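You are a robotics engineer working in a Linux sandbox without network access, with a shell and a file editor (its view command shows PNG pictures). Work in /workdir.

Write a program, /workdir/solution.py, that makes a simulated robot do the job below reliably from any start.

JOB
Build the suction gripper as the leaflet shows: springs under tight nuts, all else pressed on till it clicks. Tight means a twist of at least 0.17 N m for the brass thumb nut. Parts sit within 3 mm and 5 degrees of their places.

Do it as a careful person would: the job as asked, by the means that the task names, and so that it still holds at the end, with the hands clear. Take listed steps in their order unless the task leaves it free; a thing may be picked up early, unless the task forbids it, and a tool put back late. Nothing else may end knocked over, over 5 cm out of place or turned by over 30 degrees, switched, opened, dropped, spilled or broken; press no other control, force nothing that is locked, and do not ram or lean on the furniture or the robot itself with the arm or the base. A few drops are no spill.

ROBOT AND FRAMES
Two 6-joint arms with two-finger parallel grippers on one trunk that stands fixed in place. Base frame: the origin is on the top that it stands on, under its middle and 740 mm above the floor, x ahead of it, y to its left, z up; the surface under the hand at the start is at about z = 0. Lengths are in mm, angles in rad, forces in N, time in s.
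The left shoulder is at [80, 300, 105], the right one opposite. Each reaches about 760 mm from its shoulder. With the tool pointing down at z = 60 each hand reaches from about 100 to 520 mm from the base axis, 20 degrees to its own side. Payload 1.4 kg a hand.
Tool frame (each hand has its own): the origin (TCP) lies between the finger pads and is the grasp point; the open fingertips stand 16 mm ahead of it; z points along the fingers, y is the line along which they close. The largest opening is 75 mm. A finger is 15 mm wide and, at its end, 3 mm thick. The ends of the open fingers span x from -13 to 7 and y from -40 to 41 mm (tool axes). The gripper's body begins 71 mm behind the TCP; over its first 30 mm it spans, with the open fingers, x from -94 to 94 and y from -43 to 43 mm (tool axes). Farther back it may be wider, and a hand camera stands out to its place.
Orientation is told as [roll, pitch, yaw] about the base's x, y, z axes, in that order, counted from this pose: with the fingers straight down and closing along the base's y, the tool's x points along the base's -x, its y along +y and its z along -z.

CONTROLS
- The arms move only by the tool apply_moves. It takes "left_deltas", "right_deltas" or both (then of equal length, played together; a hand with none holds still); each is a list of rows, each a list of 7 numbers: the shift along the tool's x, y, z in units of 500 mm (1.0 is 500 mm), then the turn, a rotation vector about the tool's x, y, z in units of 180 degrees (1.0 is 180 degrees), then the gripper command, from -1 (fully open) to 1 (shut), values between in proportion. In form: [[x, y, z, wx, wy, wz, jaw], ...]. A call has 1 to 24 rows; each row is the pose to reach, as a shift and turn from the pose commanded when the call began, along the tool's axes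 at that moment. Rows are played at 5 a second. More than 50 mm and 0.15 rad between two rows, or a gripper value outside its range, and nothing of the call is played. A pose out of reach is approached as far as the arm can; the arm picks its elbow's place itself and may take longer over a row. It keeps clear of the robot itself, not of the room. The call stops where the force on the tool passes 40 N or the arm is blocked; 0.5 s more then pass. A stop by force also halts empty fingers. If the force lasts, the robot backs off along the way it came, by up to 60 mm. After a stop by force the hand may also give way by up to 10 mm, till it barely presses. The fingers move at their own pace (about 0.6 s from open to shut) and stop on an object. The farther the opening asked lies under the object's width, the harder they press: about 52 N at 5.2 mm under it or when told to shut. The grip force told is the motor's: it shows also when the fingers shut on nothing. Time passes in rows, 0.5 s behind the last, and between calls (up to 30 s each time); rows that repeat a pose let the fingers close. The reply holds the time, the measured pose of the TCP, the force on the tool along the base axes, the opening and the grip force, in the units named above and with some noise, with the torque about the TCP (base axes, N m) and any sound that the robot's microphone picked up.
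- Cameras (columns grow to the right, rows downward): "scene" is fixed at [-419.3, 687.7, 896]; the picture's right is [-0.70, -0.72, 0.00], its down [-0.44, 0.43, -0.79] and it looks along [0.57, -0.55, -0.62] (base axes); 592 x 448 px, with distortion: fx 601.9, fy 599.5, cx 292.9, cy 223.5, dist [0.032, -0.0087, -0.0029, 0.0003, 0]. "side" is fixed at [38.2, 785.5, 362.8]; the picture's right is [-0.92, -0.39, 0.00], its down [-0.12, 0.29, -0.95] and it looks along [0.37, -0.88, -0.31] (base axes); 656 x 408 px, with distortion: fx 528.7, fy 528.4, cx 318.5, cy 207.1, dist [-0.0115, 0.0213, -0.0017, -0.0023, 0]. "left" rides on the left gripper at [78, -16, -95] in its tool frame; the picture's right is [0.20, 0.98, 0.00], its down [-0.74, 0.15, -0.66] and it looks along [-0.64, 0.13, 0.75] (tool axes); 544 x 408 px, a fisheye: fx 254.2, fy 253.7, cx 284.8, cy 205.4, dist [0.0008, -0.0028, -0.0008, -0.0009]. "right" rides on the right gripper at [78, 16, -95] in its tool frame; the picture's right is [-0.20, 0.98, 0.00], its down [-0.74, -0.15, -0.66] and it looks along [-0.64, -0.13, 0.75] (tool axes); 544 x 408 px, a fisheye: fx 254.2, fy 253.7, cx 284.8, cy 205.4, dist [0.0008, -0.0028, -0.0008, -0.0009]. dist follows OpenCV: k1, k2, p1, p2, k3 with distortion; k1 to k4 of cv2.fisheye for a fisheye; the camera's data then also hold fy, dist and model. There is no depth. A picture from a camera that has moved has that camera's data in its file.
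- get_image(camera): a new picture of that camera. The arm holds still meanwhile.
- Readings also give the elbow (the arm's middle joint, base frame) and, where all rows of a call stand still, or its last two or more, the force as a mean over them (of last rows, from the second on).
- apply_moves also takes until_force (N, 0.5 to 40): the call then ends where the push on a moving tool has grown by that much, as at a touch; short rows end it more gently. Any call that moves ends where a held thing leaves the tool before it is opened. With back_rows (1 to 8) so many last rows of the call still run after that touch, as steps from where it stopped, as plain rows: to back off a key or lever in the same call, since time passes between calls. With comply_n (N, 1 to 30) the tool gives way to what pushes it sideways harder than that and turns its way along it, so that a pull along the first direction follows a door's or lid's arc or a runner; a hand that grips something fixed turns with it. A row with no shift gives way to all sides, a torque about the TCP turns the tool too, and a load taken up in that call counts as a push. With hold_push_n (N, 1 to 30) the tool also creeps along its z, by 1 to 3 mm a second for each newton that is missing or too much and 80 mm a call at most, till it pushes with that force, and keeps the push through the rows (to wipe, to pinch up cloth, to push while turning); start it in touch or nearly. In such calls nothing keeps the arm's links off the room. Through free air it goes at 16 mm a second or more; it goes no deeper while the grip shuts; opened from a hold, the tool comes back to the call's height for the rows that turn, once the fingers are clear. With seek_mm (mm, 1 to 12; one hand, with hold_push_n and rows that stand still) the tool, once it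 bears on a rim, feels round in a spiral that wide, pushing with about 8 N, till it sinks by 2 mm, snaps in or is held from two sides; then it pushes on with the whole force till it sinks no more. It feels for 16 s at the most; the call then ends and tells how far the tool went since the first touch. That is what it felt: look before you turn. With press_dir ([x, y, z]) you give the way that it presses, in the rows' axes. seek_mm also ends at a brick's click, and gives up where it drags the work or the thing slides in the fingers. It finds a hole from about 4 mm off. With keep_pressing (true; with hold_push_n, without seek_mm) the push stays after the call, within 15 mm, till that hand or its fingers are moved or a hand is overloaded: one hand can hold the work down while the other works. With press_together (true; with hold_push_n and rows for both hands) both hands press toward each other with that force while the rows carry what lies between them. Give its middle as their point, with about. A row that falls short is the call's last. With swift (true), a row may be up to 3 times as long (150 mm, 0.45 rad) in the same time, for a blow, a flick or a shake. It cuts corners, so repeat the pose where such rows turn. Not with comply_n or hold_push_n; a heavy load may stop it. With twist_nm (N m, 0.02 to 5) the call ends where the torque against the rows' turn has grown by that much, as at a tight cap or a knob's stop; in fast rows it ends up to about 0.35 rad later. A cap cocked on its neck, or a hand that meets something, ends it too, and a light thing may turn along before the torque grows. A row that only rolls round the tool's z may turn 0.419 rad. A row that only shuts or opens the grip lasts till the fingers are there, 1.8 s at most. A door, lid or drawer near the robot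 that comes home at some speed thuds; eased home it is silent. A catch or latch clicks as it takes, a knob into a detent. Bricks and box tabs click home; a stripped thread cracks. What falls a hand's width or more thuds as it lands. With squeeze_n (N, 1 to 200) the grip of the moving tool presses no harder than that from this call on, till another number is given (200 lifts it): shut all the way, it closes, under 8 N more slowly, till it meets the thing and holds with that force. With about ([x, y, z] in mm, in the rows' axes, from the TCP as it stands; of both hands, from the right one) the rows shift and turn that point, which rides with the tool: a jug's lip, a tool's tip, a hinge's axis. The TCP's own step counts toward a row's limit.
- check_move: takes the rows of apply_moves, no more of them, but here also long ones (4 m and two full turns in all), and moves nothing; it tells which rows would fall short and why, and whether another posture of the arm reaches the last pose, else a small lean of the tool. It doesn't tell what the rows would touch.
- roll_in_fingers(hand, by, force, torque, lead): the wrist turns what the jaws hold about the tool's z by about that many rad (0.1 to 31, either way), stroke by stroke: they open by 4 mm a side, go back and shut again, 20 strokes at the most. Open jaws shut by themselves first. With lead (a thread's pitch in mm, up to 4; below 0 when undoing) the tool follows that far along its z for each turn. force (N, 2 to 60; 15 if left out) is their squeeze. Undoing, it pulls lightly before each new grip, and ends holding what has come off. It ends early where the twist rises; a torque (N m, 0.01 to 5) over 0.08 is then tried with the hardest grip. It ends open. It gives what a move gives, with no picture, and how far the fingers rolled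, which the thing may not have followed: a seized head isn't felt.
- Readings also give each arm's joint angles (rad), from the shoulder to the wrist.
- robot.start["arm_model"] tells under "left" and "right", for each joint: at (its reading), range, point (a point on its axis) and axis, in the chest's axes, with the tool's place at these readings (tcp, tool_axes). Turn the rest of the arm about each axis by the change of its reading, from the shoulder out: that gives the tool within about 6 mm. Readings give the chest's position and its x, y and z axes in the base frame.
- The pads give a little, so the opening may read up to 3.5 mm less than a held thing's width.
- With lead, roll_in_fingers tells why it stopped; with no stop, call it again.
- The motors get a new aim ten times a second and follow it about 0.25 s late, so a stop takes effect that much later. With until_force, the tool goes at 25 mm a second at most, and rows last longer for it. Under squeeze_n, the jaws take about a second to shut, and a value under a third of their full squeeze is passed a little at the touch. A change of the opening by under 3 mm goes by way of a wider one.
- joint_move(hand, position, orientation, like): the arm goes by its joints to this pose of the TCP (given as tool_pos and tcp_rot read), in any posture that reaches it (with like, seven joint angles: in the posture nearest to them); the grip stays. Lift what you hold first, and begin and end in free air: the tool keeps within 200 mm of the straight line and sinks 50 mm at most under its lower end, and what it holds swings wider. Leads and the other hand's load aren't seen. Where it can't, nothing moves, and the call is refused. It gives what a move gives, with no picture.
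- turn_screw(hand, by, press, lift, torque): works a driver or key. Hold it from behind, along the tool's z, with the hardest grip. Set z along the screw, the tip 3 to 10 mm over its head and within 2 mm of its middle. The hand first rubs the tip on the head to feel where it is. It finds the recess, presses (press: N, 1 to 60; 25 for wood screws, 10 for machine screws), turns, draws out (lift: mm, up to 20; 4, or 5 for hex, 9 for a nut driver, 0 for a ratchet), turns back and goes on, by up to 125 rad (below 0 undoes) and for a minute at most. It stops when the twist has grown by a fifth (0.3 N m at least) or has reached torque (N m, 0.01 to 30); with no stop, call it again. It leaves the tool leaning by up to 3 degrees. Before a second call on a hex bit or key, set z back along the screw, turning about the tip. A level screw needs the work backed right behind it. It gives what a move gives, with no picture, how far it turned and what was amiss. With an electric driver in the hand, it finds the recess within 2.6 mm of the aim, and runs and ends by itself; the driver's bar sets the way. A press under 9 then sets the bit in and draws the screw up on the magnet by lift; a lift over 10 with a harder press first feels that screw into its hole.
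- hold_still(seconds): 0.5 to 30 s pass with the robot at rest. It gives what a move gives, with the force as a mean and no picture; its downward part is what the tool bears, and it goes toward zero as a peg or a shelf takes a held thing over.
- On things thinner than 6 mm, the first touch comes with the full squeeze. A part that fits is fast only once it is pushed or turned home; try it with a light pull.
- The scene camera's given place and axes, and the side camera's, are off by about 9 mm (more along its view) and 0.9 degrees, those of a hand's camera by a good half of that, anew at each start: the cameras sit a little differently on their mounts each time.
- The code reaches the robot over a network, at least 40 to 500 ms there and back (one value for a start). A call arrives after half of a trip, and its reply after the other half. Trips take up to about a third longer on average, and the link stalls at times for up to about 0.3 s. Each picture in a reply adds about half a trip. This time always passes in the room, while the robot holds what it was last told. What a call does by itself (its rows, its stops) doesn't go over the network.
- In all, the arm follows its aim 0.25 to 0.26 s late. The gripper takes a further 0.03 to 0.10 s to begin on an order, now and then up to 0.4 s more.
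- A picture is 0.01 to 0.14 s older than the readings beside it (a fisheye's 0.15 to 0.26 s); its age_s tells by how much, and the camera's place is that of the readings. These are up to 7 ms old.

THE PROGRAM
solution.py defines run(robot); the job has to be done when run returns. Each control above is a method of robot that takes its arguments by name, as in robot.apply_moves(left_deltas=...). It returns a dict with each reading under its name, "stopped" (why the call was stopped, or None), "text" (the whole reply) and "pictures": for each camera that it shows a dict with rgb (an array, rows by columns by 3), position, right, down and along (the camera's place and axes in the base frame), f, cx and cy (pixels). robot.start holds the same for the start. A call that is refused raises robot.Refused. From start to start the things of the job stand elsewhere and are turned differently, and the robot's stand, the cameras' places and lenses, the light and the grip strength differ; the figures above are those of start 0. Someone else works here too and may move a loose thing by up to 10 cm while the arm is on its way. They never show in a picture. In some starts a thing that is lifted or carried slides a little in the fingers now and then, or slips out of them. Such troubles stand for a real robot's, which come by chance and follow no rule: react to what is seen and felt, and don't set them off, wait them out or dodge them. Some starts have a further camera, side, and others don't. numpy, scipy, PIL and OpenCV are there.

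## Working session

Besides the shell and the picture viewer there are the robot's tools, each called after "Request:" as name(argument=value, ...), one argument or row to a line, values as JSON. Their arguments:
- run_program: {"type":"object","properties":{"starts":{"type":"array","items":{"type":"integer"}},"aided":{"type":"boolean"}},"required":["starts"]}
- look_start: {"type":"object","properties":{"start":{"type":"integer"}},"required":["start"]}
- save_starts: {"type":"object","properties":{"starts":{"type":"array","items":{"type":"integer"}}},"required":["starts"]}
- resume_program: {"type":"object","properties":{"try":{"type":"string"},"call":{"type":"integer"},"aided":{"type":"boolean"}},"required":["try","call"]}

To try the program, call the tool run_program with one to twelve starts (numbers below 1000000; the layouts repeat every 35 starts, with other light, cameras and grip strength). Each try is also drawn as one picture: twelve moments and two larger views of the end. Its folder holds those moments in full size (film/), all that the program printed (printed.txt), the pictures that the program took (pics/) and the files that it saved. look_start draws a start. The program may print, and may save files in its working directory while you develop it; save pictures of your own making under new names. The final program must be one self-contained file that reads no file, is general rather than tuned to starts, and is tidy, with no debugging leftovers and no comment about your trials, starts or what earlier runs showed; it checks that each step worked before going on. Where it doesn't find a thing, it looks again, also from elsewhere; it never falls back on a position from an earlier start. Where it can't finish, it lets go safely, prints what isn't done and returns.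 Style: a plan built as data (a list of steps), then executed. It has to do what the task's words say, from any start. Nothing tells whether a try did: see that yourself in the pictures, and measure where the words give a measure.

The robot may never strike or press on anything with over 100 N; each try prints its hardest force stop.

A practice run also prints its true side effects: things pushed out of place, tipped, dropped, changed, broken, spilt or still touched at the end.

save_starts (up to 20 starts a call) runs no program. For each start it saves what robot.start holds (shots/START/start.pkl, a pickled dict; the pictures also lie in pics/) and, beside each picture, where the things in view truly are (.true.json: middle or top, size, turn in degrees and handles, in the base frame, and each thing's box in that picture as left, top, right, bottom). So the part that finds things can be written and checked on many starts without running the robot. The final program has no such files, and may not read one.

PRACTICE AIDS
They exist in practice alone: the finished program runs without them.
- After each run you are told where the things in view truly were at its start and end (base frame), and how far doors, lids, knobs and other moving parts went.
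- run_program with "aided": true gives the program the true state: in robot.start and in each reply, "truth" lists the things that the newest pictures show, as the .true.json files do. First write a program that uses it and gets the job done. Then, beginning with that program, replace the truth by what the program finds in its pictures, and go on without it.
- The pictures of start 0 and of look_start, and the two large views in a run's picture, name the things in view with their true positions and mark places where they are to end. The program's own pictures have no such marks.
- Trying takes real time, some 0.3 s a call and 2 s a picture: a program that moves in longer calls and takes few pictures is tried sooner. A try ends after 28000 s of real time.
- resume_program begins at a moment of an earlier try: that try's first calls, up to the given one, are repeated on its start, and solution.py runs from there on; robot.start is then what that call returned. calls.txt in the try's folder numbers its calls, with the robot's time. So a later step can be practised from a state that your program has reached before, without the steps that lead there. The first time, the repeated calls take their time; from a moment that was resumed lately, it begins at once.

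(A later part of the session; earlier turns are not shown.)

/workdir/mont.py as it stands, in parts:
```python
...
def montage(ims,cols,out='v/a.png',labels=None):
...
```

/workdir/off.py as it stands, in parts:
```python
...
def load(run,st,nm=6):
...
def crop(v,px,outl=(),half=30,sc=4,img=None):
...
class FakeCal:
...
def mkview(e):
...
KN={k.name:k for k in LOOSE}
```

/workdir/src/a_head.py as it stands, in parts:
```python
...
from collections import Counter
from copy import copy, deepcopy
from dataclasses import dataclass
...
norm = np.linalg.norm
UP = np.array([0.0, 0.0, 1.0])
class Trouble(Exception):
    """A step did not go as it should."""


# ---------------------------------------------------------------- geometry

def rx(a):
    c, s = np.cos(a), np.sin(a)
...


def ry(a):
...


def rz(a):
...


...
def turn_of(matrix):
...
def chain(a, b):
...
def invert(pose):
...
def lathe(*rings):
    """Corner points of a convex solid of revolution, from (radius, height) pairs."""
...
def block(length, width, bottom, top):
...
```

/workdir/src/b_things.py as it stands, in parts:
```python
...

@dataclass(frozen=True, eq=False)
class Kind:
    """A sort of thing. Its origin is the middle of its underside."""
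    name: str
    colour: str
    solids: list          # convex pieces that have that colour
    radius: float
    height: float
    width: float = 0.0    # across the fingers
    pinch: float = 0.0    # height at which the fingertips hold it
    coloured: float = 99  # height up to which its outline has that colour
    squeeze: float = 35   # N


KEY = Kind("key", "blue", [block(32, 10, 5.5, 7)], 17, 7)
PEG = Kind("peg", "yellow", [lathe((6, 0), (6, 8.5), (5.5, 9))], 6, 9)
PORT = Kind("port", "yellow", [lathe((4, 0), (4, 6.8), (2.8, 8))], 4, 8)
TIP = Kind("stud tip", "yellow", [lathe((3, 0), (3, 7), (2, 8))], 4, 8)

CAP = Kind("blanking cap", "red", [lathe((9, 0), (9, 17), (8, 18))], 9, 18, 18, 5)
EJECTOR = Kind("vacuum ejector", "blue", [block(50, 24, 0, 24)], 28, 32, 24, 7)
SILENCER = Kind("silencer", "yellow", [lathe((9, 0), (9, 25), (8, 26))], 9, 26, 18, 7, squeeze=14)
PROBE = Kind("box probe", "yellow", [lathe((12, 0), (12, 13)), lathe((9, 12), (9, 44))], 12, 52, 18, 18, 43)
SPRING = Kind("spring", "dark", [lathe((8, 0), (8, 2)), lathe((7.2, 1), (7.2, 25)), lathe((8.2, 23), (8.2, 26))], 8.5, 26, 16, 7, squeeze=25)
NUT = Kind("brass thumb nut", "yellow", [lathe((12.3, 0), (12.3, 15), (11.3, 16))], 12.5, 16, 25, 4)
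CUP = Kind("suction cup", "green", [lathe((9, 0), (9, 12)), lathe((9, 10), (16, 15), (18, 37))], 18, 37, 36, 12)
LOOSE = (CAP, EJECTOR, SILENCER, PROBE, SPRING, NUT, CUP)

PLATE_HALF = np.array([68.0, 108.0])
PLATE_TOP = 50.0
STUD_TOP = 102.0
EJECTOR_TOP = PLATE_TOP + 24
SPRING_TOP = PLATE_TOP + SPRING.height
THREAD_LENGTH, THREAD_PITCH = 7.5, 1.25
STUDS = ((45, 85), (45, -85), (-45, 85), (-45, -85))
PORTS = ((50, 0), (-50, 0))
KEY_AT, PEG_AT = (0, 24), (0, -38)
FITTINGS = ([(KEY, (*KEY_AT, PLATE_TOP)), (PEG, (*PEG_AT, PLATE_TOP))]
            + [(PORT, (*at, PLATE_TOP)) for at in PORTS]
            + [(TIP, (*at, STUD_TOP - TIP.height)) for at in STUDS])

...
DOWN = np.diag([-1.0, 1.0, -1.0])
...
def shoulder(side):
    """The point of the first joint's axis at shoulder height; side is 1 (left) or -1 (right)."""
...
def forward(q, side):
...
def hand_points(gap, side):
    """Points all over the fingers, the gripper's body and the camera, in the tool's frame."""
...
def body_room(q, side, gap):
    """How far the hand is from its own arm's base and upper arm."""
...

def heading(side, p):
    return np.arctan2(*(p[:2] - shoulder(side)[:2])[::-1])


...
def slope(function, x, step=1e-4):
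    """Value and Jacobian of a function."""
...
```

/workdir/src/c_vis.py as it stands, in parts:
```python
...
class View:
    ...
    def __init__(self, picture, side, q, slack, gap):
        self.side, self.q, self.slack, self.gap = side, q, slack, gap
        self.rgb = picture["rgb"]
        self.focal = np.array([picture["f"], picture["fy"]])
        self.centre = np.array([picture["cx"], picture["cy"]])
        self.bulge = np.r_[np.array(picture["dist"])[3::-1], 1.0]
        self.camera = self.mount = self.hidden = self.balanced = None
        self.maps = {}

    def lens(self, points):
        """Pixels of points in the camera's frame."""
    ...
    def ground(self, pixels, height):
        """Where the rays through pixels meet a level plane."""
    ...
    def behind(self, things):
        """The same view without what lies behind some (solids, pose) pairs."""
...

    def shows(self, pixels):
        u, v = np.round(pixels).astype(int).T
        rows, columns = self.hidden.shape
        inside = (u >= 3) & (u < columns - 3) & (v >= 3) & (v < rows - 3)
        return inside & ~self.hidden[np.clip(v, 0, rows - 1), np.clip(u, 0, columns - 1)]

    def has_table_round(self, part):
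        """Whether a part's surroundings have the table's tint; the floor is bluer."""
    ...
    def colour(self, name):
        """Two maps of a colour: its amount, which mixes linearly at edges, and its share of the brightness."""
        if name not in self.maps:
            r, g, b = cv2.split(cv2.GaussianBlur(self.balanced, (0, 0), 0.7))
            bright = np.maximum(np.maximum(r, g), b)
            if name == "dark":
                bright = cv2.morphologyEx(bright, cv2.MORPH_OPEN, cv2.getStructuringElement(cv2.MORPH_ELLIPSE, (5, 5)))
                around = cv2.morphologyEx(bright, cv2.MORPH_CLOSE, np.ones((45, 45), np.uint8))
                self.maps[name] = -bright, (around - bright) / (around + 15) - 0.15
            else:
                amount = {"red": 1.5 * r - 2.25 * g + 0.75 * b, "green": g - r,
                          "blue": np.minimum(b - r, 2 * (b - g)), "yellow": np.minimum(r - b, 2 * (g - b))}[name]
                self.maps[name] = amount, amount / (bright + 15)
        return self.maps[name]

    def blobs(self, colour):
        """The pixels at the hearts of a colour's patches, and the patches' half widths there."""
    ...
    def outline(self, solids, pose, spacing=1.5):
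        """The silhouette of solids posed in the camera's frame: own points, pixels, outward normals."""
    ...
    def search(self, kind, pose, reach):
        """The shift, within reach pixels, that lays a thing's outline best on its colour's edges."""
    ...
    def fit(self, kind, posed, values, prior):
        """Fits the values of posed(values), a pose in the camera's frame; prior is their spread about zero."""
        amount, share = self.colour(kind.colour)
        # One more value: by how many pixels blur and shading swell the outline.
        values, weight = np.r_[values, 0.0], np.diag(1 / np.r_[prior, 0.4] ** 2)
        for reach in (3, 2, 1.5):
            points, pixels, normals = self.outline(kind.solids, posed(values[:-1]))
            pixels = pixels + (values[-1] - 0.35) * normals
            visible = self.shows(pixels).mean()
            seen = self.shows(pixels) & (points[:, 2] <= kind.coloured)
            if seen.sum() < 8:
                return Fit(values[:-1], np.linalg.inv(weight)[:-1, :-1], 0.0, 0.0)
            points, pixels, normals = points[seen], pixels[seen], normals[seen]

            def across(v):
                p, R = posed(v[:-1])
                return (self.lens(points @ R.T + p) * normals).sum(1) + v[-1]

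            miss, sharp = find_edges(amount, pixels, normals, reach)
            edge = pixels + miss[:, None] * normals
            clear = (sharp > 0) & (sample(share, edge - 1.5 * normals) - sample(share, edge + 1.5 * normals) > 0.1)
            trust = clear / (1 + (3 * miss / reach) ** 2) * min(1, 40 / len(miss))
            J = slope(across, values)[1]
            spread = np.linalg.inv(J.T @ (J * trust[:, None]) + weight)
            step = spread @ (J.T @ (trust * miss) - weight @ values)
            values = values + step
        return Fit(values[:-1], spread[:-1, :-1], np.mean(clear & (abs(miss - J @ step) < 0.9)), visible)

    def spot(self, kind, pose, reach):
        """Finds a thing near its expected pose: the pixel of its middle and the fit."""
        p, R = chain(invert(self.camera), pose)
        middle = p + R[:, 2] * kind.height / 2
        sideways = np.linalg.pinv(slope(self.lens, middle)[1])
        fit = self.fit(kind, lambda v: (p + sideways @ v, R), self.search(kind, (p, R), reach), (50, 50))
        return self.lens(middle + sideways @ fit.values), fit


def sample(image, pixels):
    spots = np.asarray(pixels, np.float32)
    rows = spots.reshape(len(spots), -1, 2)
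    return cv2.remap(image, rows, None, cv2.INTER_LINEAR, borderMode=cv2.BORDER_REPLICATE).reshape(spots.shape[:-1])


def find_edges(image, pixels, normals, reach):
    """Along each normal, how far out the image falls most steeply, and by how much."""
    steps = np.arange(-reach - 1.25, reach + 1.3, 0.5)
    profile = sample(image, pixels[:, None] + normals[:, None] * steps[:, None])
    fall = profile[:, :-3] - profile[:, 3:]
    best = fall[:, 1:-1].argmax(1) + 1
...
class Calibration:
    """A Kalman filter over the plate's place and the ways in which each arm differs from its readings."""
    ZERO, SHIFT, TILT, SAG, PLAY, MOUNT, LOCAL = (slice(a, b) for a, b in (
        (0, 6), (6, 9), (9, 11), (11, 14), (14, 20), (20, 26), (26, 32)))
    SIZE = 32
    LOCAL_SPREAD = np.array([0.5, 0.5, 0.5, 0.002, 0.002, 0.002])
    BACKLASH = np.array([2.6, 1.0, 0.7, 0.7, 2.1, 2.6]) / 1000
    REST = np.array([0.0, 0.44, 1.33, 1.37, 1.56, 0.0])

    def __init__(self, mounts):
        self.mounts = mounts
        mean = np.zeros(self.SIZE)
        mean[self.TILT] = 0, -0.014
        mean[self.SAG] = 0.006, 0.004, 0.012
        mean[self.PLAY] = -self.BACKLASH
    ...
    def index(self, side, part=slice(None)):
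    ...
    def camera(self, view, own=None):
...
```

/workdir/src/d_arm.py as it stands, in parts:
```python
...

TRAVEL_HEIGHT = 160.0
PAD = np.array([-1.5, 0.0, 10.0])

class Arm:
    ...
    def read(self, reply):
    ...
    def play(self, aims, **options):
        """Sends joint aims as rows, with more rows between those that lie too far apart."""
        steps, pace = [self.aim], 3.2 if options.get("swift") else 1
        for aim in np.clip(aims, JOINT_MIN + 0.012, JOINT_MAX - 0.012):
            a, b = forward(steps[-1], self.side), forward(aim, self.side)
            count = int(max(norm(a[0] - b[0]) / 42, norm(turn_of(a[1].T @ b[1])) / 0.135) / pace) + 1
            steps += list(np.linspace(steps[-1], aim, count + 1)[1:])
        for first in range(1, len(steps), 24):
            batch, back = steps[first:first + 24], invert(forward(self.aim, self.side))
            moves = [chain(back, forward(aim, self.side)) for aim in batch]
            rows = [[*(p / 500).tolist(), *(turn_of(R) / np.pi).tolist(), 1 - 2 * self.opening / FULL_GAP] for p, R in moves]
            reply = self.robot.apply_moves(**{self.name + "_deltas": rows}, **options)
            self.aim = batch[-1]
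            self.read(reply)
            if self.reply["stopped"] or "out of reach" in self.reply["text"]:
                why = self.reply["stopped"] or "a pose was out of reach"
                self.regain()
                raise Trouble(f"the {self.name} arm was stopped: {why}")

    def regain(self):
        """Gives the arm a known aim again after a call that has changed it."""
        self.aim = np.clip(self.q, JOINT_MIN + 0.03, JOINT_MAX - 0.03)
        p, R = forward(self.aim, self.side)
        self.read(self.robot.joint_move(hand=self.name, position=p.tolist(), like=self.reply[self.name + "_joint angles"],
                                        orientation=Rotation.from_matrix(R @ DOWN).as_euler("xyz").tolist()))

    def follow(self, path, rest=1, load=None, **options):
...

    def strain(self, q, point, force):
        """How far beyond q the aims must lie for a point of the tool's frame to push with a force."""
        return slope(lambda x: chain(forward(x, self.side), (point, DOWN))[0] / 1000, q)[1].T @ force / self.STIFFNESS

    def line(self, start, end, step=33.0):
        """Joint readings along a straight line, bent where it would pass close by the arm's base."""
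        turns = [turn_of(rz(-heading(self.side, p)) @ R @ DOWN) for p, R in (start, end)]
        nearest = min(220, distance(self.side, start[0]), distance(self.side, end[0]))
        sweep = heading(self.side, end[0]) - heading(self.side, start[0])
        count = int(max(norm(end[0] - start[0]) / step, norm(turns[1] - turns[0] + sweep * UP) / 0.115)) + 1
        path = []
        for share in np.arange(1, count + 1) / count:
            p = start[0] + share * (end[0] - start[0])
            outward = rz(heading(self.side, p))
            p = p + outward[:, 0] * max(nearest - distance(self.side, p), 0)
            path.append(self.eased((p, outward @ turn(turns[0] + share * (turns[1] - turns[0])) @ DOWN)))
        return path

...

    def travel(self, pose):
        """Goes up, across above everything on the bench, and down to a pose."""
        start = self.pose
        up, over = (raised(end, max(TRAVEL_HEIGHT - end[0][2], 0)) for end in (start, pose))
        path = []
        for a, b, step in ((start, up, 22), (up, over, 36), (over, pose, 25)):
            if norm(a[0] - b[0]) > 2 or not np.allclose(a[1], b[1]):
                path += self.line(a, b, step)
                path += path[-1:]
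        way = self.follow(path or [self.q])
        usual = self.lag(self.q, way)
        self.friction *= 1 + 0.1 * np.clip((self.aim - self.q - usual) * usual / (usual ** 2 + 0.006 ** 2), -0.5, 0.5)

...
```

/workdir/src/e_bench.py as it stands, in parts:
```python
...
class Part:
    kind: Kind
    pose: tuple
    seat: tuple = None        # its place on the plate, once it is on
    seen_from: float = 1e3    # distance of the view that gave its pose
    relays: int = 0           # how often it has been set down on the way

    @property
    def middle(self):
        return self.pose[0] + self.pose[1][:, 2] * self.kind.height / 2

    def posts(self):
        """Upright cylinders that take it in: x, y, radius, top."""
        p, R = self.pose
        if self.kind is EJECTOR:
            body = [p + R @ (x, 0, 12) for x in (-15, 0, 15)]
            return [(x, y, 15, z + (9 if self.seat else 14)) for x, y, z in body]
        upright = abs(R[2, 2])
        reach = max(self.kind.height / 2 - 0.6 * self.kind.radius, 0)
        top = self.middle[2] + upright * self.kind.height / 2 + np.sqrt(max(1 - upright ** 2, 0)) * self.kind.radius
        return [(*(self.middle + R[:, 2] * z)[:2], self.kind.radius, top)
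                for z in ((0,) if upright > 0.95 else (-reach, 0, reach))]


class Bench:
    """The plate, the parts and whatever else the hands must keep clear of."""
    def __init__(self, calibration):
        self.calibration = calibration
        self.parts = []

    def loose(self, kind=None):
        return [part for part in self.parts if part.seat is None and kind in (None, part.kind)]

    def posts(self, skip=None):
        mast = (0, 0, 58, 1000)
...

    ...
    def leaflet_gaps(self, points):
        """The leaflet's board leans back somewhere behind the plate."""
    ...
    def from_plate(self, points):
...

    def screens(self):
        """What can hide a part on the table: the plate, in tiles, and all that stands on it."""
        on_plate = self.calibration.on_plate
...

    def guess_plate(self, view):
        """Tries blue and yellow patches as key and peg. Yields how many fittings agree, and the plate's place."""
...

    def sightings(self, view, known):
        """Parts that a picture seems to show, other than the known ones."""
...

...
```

```bash
cd /workdir && cat > t29.py <<'EOF'
from off import *
import glob
def parts(q,side,gap):
    p, R = forward(q, side); H=hand_points(gap, side)
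    points = (H @ R.T + p - shoulder(side)) @ rz(-side * q[0])
    base = np.hypot(np.hypot(points[:, 0], points[:, 1]), np.maximum(points[:, 2], 0)) - 67; z=points[base.argmin(),2]+105
    points = (points - (20, 0, 0)) @ ry(q[1])
    link = np.hypot(np.hypot(points[:, 0], points[:, 1]), np.minimum(points[:, 2], 0)) - 47
    return base.min().round(),link.min().round(),H[base.argmin()].round(),z.round()
for d in sorted(glob.glob('runs/025*')):
    MV=pickle.load(open(d+'/moves.pkl','rb')); last=-99
    for m in MV:
        r=body_room(m['aim'],m['side'],45)
        if r<22 and (m['t']-last>10 or 523<m['t']<540): print(d[9:],m['t'],m['aim'],*parts(m['aim'],m['side'],45)); last=m['t']
EOF
timeout 500 python3 t29.py
```

```text
start1 103.5 [ 0.47 -0.45  2.35  1.08  1.62  0.42] 19.0 25.0 [ 94.   0. -78.] 138.0
start10 222.6 [ 0.55 -0.43  2.36  0.87  1.67  0.2 ] 22.0 23.0 [  94.    0. -112.] 146.0
start2 217.0 [ 0.09 -0.53  2.4   1.13  1.7   0.59] 19.0 29.0 [ 94.   0. -78.] 133.0
start2 538.7 [ 0.09 -0.49  2.52  1.    1.69  0.59] 15.0 23.0 [ 94.   0. -78.] 101.0
start2 549.4 [ 0.15 -0.53  2.54  1.01  1.7   0.6 ] 11.0 20.0 [ 94.   0. -78.] 100.0
start2 869.1 [ 0.15 -0.52  2.53  1.01  1.7   0.61] 13.0 21.0 [ 94.   0. -78.] 100.0
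start2 879.8 [ 0.19 -0.57  2.55  1.03  1.7   0.62] 11.0 18.0 [ 78.   0. -78.] 103.0
start2 1201.8 [ 0.18 -0.55  2.55  1.03  1.7   0.62] 11.0 19.0 [ 78.   0. -78.] 102.0
start2 1212.4 [ 0.18 -0.59  2.41  1.22  1.71  0.76] 15.0 16.0 [  6.  45. -52.] 128.0
start2 1252.2 [ 0.15 -0.57  2.41  1.16  1.69  0.58] 14.0 24.0 [ 94.   0. -78.] 133.0
start2 1573.2 [ 0.15 -0.54  2.54  1.02  1.69  0.58] 9.0 17.0 [ 94.   0. -78.] 102.0
start3 156.5 [ 0.11 -0.24  2.24  1.08  1.62  0.03] 19.0 17.0 [ 94.   0. -78.] 144.0
start3 168.0 [ 0.12 -0.24  2.28  1.    1.6   0.02] 18.0 18.0 [ 94.   0. -78.] 128.0
start3 418.0 [-0.48 -0.5   2.37  1.16  1.64  0.5 ] 16.0 25.0 [ 94.   0. -78.] 143.0
start4 358.5 [ 0.23 -0.27  2.37  0.84  1.6   0.02] 20.0 20.0 [  94.    0. -112.] 134.0
start6 398.6 [ 0.11 -0.38  2.44  0.74  1.57 -0.02] 13.0 14.0 [  94.    0. -112.] 120.0
start6 522.6 [-0.84 -0.35  2.29  0.97  1.58 -0.05] 21.0 22.0 [ 94. -16. -78.] 131.0
start6 524.1 [-0.81 -0.32  2.44  0.78  1.57 -0.02] 9.0 10.0 [  94.    0. -112.] 121.0
start6 525.1 [-0.83 -0.35  2.44  0.79  1.58 -0.04] 7.0 8.0 [  94.  -16. -112.] 124.0
start6 526.1 [-0.83 -0.36  2.43  0.81  1.57 -0.04] 8.0 9.0 [  94.    0. -112.] 129.0
start6 528.5 [-0.82 -0.34  2.43  0.79  1.56 -0.03] 11.0 12.0 [  94.    0. -112.] 126.0
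start6 529.7 [-0.82 -0.34  2.43  0.79  1.56 -0.03] 11.0 12.0 [  94.    0. -112.] 126.0
start6 535.5 [-0.82 -0.36  2.29  0.97  1.57 -0.05] 20.0 21.0 [ 94. -16. -78.] 131.0
start6 536.9 [-0.83 -0.32  2.44  0.78  1.55 -0.06] 9.0 10.0 [  94.  -16. -112.] 121.0
start6 539.3 [-0.83 -0.33  2.43  0.79  1.56 -0.05] 10.0 11.0 [  94.  -16. -112.] 124.0
start6 551.7 [-0.84 -0.3   2.5   0.7   1.6   0.14] 9.0 10.0 [  94.    0. -112.] 104.0
start8 484.8 [ 0.42 -0.49  2.53  0.76  1.76  0.45] 19.0 23.0 [  94.    0. -112.] 109.0
start8 1118.7 [-0.99 -0.29  2.35  1.    1.62  0.35] 21.0 24.0 [ 94.   0. -78.] 122.0
start9 158.9 [-0.79 -0.29  2.26  1.08  1.62  0.21] 19.0 20.0 [ 94.   0. -78.] 143.0
start9 588.0 [ 0.33 -0.34  2.47  0.73  1.61  0.26] 19.0 21.0 [  94.    0. -112.] 113.0
```

```bash
cd /workdir && cat > t29.py <<'EOF'
from off import *
import glob
LIN=pickle.load(open('lin.pkl','rb'))
for A in LIN:
    MV=[m for m in pickle.load(open(f"runs/025_start{A['st']}/moves.pkl",'rb')) if m['side']==A['side']]
    q=np.array([(m['q'][3],m['aim'][3]-m['q'][3]) for m in MV if m['aim'][3]>1.49])
    if len(q): print(A['st'],A['side'],'zero4 %.3f'%A['zero'][3],'max q4 %.3f'%q[:,0].max(),[(round(a,3),round(b,3)) for a,b in q[q[:,1]>.045].tolist()][:6])
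EOF
timeout 500 python3 t29.py
```

```text
1 1 zero4 0.016 max q4 1.487 [(1.467, 0.054)]
1 -1 zero4 0.075 max q4 1.488 []
10 1 zero4 -0.055 max q4 1.511 []
10 -1 zero4 0.027 max q4 1.491 []
2 1 zero4 -0.035 max q4 1.495 []
2 -1 zero4 -0.020 max q4 1.485 []
3 1 zero4 0.007 max q4 1.492 []
3 -1 zero4 -0.009 max q4 1.496 []
4 1 zero4 0.009 max q4 1.494 []
4 -1 zero4 -0.014 max q4 1.495 []
6 1 zero4 0.049 max q4 1.493 []
6 -1 zero4 0.028 max q4 1.507 []
8 1 zero4 0.045 max q4 1.490 []
8 -1 zero4 -0.006 max q4 1.490 []
9 1 zero4 -0.000 max q4 1.492 [(1.449, 0.046), (1.411, 0.085), (1.42, 0.077)]
9 -1 zero4 0.077 max q4 1.487 [(1.461, 0.055), (1.461, 0.06), (1.472, 0.05), (1.47, 0.049), (1.472, 0.047), (1.471, 0.047)]
```

```bash
cd /workdir && rm -rf src_v2 && cp -r src src_v2 && python3 - <<'EOF'
def edit(p,*pairs):
    s=open(p).read()
    for a,b in zip(pairs[::2],pairs[1::2]):
        if isinstance(a,tuple):
            i=s.index(a[0]); j=s.index(a[1],i) if a[1] else len(s); s=s[:i]+b+s[j:]
        else:
            assert s.count(a)==1,(p,a,s.count(a)); s=s.replace(a,b)
    open(p,'w').write(s)
open('ed.py','w').write('''def edit(p,*pairs):
    s=open(p).read()
    for a,b in zip(pairs[::2],pairs[1::2]):
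        if isinstance(a,tuple):
            i=s.index(a[0]); j=s.index(a[1],i) if a[1] else len(s); s=s[:i]+b+s[j:]
        else:
            assert s.count(a)==1,(p,a,s.count(a)); s=s.replace(a,b)
    open(p,'w').write(s)
''')
edit('src/b_things.py',('@dataclass(frozen=True, eq=False)','PLATE_HALF ='),'''@dataclass(frozen=True, eq=False)
class Kind:
    """A sort of thing. Its origin is the middle of its underside."""
    name: str
    colour: str
    solids: list          # convex pieces
    radius: float
    height: float
    width: float = 0.0    # across the fingers
    pinch: float = 0.0    # height at which the fingertips hold it
    falls: tuple = ()     # attitudes other than upright in which it can rest
    marks: tuple = ()     # what tells its ends apart: colour, height, and whether it faces up or down
    coloured: float = 99  # height up to which its outline has its colour
    squeeze: float = 35   # N


UPRIGHT, LYING, UPSIDE_DOWN = np.eye(3), ry(np.pi / 2), ry(np.pi)
SOCKET = ("hole", 0, -1)

KEY = Kind("key", "blue", [block(32, 10, 5.5, 7)], 17, 7)
PEG = Kind("peg", "yellow", [lathe((6, 0), (6, 8.5), (5.5, 9))], 6, 9)
PORT = Kind("port", "yellow", [lathe((4, 0), (4, 6.8), (2.8, 8))], 4, 8)
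TIP = Kind("stud tip", "yellow", [lathe((3, 0), (3, 7), (2, 8))], 4, 8)

CAP = Kind("blanking cap", "red", [lathe((8.5, 0), (9, 1), (9, 17), (7.8, 18))], 9, 18, 18, 5,
           (LYING, UPSIDE_DOWN), (SOCKET,))
EJECTOR = Kind("vacuum ejector", "blue", [block(50, 24, 0, 24)], 28, 32, 24, 7,
               (rx(np.pi / 2), LYING), (("yellow", 30, 1),))
SILENCER = Kind("silencer", "yellow", [lathe((8.3, 0), (9, 1), (9, 25), (8, 26))], 9, 26, 18, 7,
                (LYING, UPSIDE_DOWN), (SOCKET,), squeeze=21)
PROBE = Kind("box probe", "yellow", [lathe((11, 0), (12, 1), (12, 13)), lathe((9, 12), (9, 48.5), (5.5, 52))],
             12, 52, 18, 18, (ry(1.64),), coloured=42)
SPRING = Kind("spring", "dark", [lathe((8.2, 0), (8.2, 2)), lathe((7.2, 1), (7.2, 25)), lathe((8.2, 24), (8.2, 26))],
              8.5, 26, 16, 7, (LYING,), squeeze=28)
NUT = Kind("brass thumb nut", "yellow", [lathe((8, 0), (8, 5)), lathe((11.5, 2.8), (12.4, 3.8), (12.4, 15), (11.5, 16))],
           12.5, 16, 25, 4, (LYING, UPSIDE_DOWN), (SOCKET, ("hole", 16, 1)))
CUP = Kind("suction cup", "green", [lathe((9.5, 0), (9.5, 14)), lathe((9, 8.5), (16.8, 13.5), (16.8, 25), (11, 29)),
                                    lathe((11, 28), (18.3, 37.4))], 18, 38, 36, 12, (LYING, UPSIDE_DOWN))
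KIT = {CAP: 2, EJECTOR: 1, SILENCER: 1, PROBE: 1, SPRING: 4, NUT: 4, CUP: 4}

''',
'0)) - 67','0)) - 72','0)) - 47','0)) - 60',
'''def heading(side, p):''','''def resting(kind, place, R):
    """The pose of a part that has an attitude, its middle over a place, and its lowest point at that height."""
    middle = R[:, 2] * kind.height / 2
    return place - (*middle[:2], (np.vstack(kind.solids) @ R[2]).min()), R


def heading(side, p):''')
edit('src/c_vis.py',
'''        self.maps = {}
''','''        self.maps, self.close = {}, False
''',
'''    def shows(self, pixels):''','''    def up_close(self):
        """The same view for a part in the hand's shadow, which shows by the light that it takes away."""
        view = copy(self)
        view.maps, view.close = {}, True
        return view

    def shows(self, pixels):''',
'''            if name == "dark":
                bright = cv2.morphologyEx(bright, cv2.MORPH_OPEN, cv2.getStructuringElement(cv2.MORPH_ELLIPSE, (5, 5)))
''','''            if name == "hole":
                self.maps[name] = -bright, -0.7 * np.log(bright + 10)
            elif self.close:
                left = without_glints({"red": g, "green": r, "blue": r, "yellow": b, "dark": bright}[name])
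                self.maps[name] = -left, -0.35 * np.log(left + 15)
            elif name == "dark":
                bright = without_glints(bright)
''',
'(points[:, 2] <= kind.coloured)','(self.close | (points[:, 2] <= kind.coloured))',
'''def sample(image, pixels):''','''def without_glints(image):
    return cv2.morphologyEx(image, cv2.MORPH_OPEN, cv2.getStructuringElement(cv2.MORPH_ELLIPSE, (5, 5)))


def sample(image, pixels):''',
'''        return self.lens(middle + sideways @ fit.values), fit
''','''        return self.lens(middle + sideways @ fit.values), fit

    def marked(self, kind, pose):
        """Above zero if the hole or port that should face the camera shows, below zero if it does not."""
        p, R = pose
        for colour, height, way in kind.marks:
            centre = p + height * R[:, 2]
            facing = way * R[:, 2] @ (self.camera[0] - centre) / norm(self.camera[0] - centre)
            inner, outer = (self.pixel(centre + lathe((radius, 0)) @ R.T) for radius in (2.6, 5.8))
            if facing > (0.4 if colour == "hole" else 0.0) and self.shows(outer).all():
                share = self.colour(colour)[1]
                return np.tanh(((sample(share, inner) - sample(share, outer)).mean() - 0.08) / 0.3)
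        return 0.0
''',
'np.array([0.5, 0.5, 0.5, 0.002, 0.002, 0.002])','np.array([0.9, 0.9, 0.9, 0.0035, 0.0035, 0.0035])',
'[2.6, 1.0, 0.7, 0.7, 2.1, 2.6]','[2.2, 1.4, 0.4, 1.5, 2.1, 1.7]')
edit('src/d_arm.py',
'TRAVEL_HEIGHT = 160.0\n','',
'''            reply = self.robot.apply_moves(**{self.name + "_deltas": rows}, **options)
''','''            try:
                reply = self.robot.apply_moves(**{self.name + "_deltas": rows}, **options)
            except self.robot.Refused as refusal:
                raise Trouble(f"a move of the {self.name} arm was refused: {refusal}") from refusal
''',
'''raise Trouble(f"the {self.name} arm was stopped: {why}")''','''raise Stopped(f"the {self.name} arm was stopped: {why}")''',
'''        self.read(self.robot.joint_move(hand=self.name, position=p.tolist(), like=self.reply[self.name + "_joint angles"],
                                        orientation=Rotation.from_matrix(R @ DOWN).as_euler("xyz").tolist()))
''','''        angles = Rotation.from_matrix(R @ DOWN).as_euler("xyz")
        with suppress(self.robot.Refused):
            self.read(self.robot.joint_move(hand=self.name, position=p.tolist(), orientation=angles.tolist(),
                                            like=self.reply[self.name + "_joint angles"]))
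''',
('    def strain(','    def line('),'''    def strain(self, q, point, force, twist=0.0):
        """How far beyond q the aims must lie for a point of the tool's frame to push, and to twist clockwise."""
        def work(x):
            p, R = forward(x, self.side)
            return (p + R @ point) @ force / 1000 - turn_of(R @ forward(q, self.side)[1].T)[2] * twist

        return slope(work, q)[1] / self.STIFFNESS

''',
'''    def travel(self, pose):
        """Goes up, across above everything on the bench, and down to a pose."""''','''    def travel(self, pose, height):
        """Goes up to a height, across, and down to a pose."""''',
'TRAVEL_HEIGHT','height')
edit('src/a_head.py','from copy','from contextlib import suppress\nfrom copy',
'''    """A step did not go as it should."""
''','''    """A step did not go as it should."""


class Stopped(Trouble):
    """A move ended early."""
''')
edit('src/e_bench.py',
'''    def posts(self):
        """Upright cylinders that take it in: x, y, radius, top."""
        p, R = self.pose
        if self.kind is EJECTOR:''','''    @property
    def upright(self):
        return self.pose[1][2, 2] > 0.9

    @property
    def turnable(self):
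        """Whether its turn on the table matters."""
        return self.kind is EJECTOR or abs(self.pose[1][2, 2]) < 0.9

    @property
    def level(self):
        """The height of what it rests on."""
        return PLATE_TOP if self.middle[2] > PLATE_TOP else 0.0

    def posts(self):
        """Upright cylinders that take it in: x, y, radius, top."""
        p, R = self.pose
        if self.kind is EJECTOR:''',
'''    def posts(self, skip=None):''','''    def at(self, seat):
        return next((part for part in self.parts if part.seat == seat), None)

    def missing(self):
        """The kinds of which not all parts are known."""
        return [kind for kind, count in KIT.items() if sum(part.kind is kind for part in self.parts) < count]

    def forget(self, part):
        self.parts = [other for other in self.parts if other is not part]

    def posts(self, skip=None):''',
'''        self.parts = []
''','''        self.parts = []
        self.mirages = []    # places where a part was seen but none was
''',
('    def screens(','    def guess_plate('),'''    def screens(self, level):
        """What can hide a part at a level, or be taken for one: the plate, in tiles, and all that stands on it."""
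        on_plate = self.calibration.on_plate
        tile = block(PLATE_HALF[1] / 2, PLATE_HALF[0], PLATE_TOP - 10, PLATE_TOP)
        tiles = [([tile], on_plate((*(PLATE_HALF * at), 0))) for at in product((-0.5, 0.5), (-0.75, -0.25, 0.25, 0.75))]
        return (([(kind.solids, on_plate(at)) for kind, at in FITTINGS] if level else tiles)
                + [([lathe((4, PLATE_TOP), (4, STUD_TOP))], on_plate((*at, 0))) for at in STUDS]
                + [(part.kind.solids, part.pose) for part in self.parts if part.seat])

''',
('    def sightings(',None),'''    def sightings(self, view, known, level, fallen):
        """Missing parts that a picture seems to show at a level: upright, and also fallen over if asked."""
        rest = view.behind([(part.kind.solids, part.pose) for part in known])
        for kind in self.missing():
            for pixel, half_width in zip(*rest.blobs(kind.colour)):
                for R in (UPRIGHT, *kind.falls) if fallen else (UPRIGHT,):
                    part = Part(kind, resting(kind, level * UP, R))
                    middle = view.ground(pixel, part.middle[2])
                    place, scale = np.r_[middle[:2], level], view.focal[0] / norm(middle - view.camera[0])
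                    if scale < 0.6 or not 0.3 < half_width / scale / kind.width < 0.9 or not self.may_hold(place):
                        continue
                    reach = 2 + 0.3 * scale * max(kind.height, kind.radius)
                    part.pose, fit = max((locate(view, Part(kind, resting(kind, place, rz(yaw) @ R)), reach)
                                          for yaw in np.arange(12 if part.turnable else 1) * np.pi / 6),
                                         key=lambda found: found[1].support * (found[1].visible > 0.5))
                    if fit.visible > 0.5 and fit.support > 0.5 and (level or view.has_table_round(part)):
                        yield part
                        if part.turnable and not part.upright:
                            yield Part(kind, resting(kind, np.r_[part.middle[:2], level], rz(np.pi) @ part.pose[1]))

    def may_hold(self, p):
        """Whether a loose part can rest there."""
        beyond_plate = (abs(self.from_plate(p)[:2]) - PLATE_HALF).max()
        if p[2] > 0:
            return beyond_plate < 0
        under_arm = abs(p[0] - 60) < 45 and abs(abs(p[1]) - 300) < 110
        return self.leaflet_gaps(p[None])[0] > -15 and norm(p[:2]) > 62 and beyond_plate > -12 and not under_arm

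    def judge(self, part, views):
        """How well the pictures bear a part out, and how much they count. Takes its pose from them."""
        found = []
        for view in sorted((view for view in views if view.shows(view.pixel(part.middle))),
                           key=lambda view: norm(part.middle - view.camera[0]))[:6]:
            far = norm(part.middle - view.camera[0])
            if far < 440:
                pose, fit = locate(view, part, 2 + 6 * view.focal[0] / far)
                if fit.visible > 0.5:
                    score = fit.support * (1 + 0.4 * view.marked(part.kind, pose))
                    found.append((score, fit.visible ** 2 * (300 / far) ** 2, far, pose))
        if not found:
            return 0.0, 0.0
        score, weight, far, pose = max(found, key=lambda f: f[0] ** 4 * f[1])
        if score > 0.5 and far < max(1.3 * part.seen_from, 240):
            part.pose, part.seen_from = pose, far
        scores, weights = np.array([f[:2] for f in found]).T
        return (scores @ weights / weights.sum() + score) / 2, weights.sum()

    def update(self, views, fallen=False):
        """Drops the loose parts that are gone from their places and adds those that are missing."""
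        clear = {level: [view.behind(self.screens(level)) for view in views] for level in (0.0, PLATE_TOP)}
        for part in self.loose():
            score, weight = self.judge(part, clear[part.level])
            if weight > 0.8 and score < 0.3:
                self.forget(part)
        new = []
        for level in clear if fallen else (0.0,):
            for view in clear[level]:
                for part in self.sightings(view, self.loose(), level, fallen):
                    if not any(other.kind is part.kind and norm(other.middle - part.middle) < 5
                               and other.pose[1][:, 2] @ part.pose[1][:, 2] > 0.97 for _, other in new):
                        score, weight = self.judge(part, clear[level])
                        doubt = 0.1 / (weight + 0.1) + 0.2 * sum(norm(p - part.middle) < 12 for p in self.mirages)
                        new.append((score - doubt, part))
        for score, part in sorted(new, key=lambda pair: -pair[0]):
            if score > 0.5 and part.kind in self.missing() and all(
                    norm((part.middle - other.middle)[:2]) > 0.45 * (part.kind.width + other.kind.width)
                    for other in self.loose()):
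                self.parts.append(part)


def locate(view, part, reach):
    """Fits a resting part's place to a picture, and from close by also its height: its pose and the fit."""
    middle, back = part.middle, invert(view.camera)
    prior = np.array([*((4, 4, 2.5) if view.close else (10, 10, 1e-3)), 0.4 if part.turnable else 1e-4])
    shift = view.search(part.kind, chain(back, part.pose), reach)
    found = middle + prior[:3] * (np.linalg.pinv(slope(view.pixel, middle)[1] * prior[:3]) @ shift)

    def posed(v):
        return chain((found + v[:3], rz(v[3])), (part.pose[0] - middle, part.pose[1]))

    fit = view.fit(part.kind, lambda v: chain(back, posed(v)), np.zeros(4), prior)
    return posed(fit.values), fit


def fit_grip(view, kind, grip, starts, prior):
    """Fits a held part to a picture, by a shift along the tool's axes and a turn about the pads: grip and fit."""
    def posed(v):
        return chain((PAD + v[:3], ry(v[3])), (grip[0] - PAD, grip[1]))

    fits = [view.fit(kind, lambda v: chain(invert(view.mount), posed(v)), start, prior) for start in starts]
    fit = max(fits, key=lambda fit: fit.support - 0.03 * norm(fit.values / prior))
    return (posed(fit.values) if fit.support > 0.4 and fit.visible > 0.2 else grip), fit


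''')
EOF
cat > t23.py <<'EOF'
from off import *
D=pickle.load(open('hand.pkl','rb')); ims=[];lab=[]; S={}; t0=time.time()
for d in D:
    k=KN[d['kind']]; g0=g=d['over']['grip']
    if d['tilt']>60: continue
    e=d['shut']; b=Bench(FakeCal(e['plate'])); b.parts=[Part(KN[a],p,s) for a,p,s in e['parts']]
    v=mkview(e); me=chain(chain(v.camera,invert(v.mount)),g)
    v=v.behind(b.screens(0)).up_close()
    g1,f1=fit_grip(v,k,g,[(x,0,0,0) for x in(-6,-3,0,3,6)],(3,.5,3,1e-4))
    v=mkview(d['over']).up_close()
    g2,f2=fit_grip(v,k,g1,[(0,0,z,t) for z,t in product((-3,0,3,6,9,12,15),(0,.3,-.3))],(1.2,.5,4,.15))
    g3=g2
    if abs(f2.values[3])<.09: g3,f3=fit_grip(v,k,g1,[f2.values*(1,1,1,0)],(2,.5,4,1e-4))
    er=[(x[0]+x[1][:,2]*k.height/2-d['true'])[::2] for x in(g0,g1,g3)]
    S.setdefault(k.name,[]).append(np.r_[er[1],er[2],f2.values[3]*57,f1.support,f2.support])
    if norm(er[2])>2.2 or abs(f2.values[3])>.09 or f2.support<.45:
        o=v.outline(k.solids,chain(invert(v.mount),g3),4)[1]; ims.append(crop(v,o.mean(0),o,50,2)); lab.append('%s %.0f %.2f'%(er[2].round(1),f2.values[3]*57,f2.support))
for k,s in S.items(): print(k[:12].ljust(12),len(s),np.median(s,0),np.std(s,0),np.min(s,0)[-2:])
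montage(ims,8,labels=lab); print(time.time()-t0)
EOF
timeout 550 python3 t23.py
```

```text
Traceback (most recent call last):
  File "/workdir/t23.py", line 1, in <module>
    from off import *
  File "/workdir/off.py", line 35, in <module>
    KN={k.name:k for k in LOOSE}
                          ^^^^^
NameError: name 'LOOSE' is not defined
```

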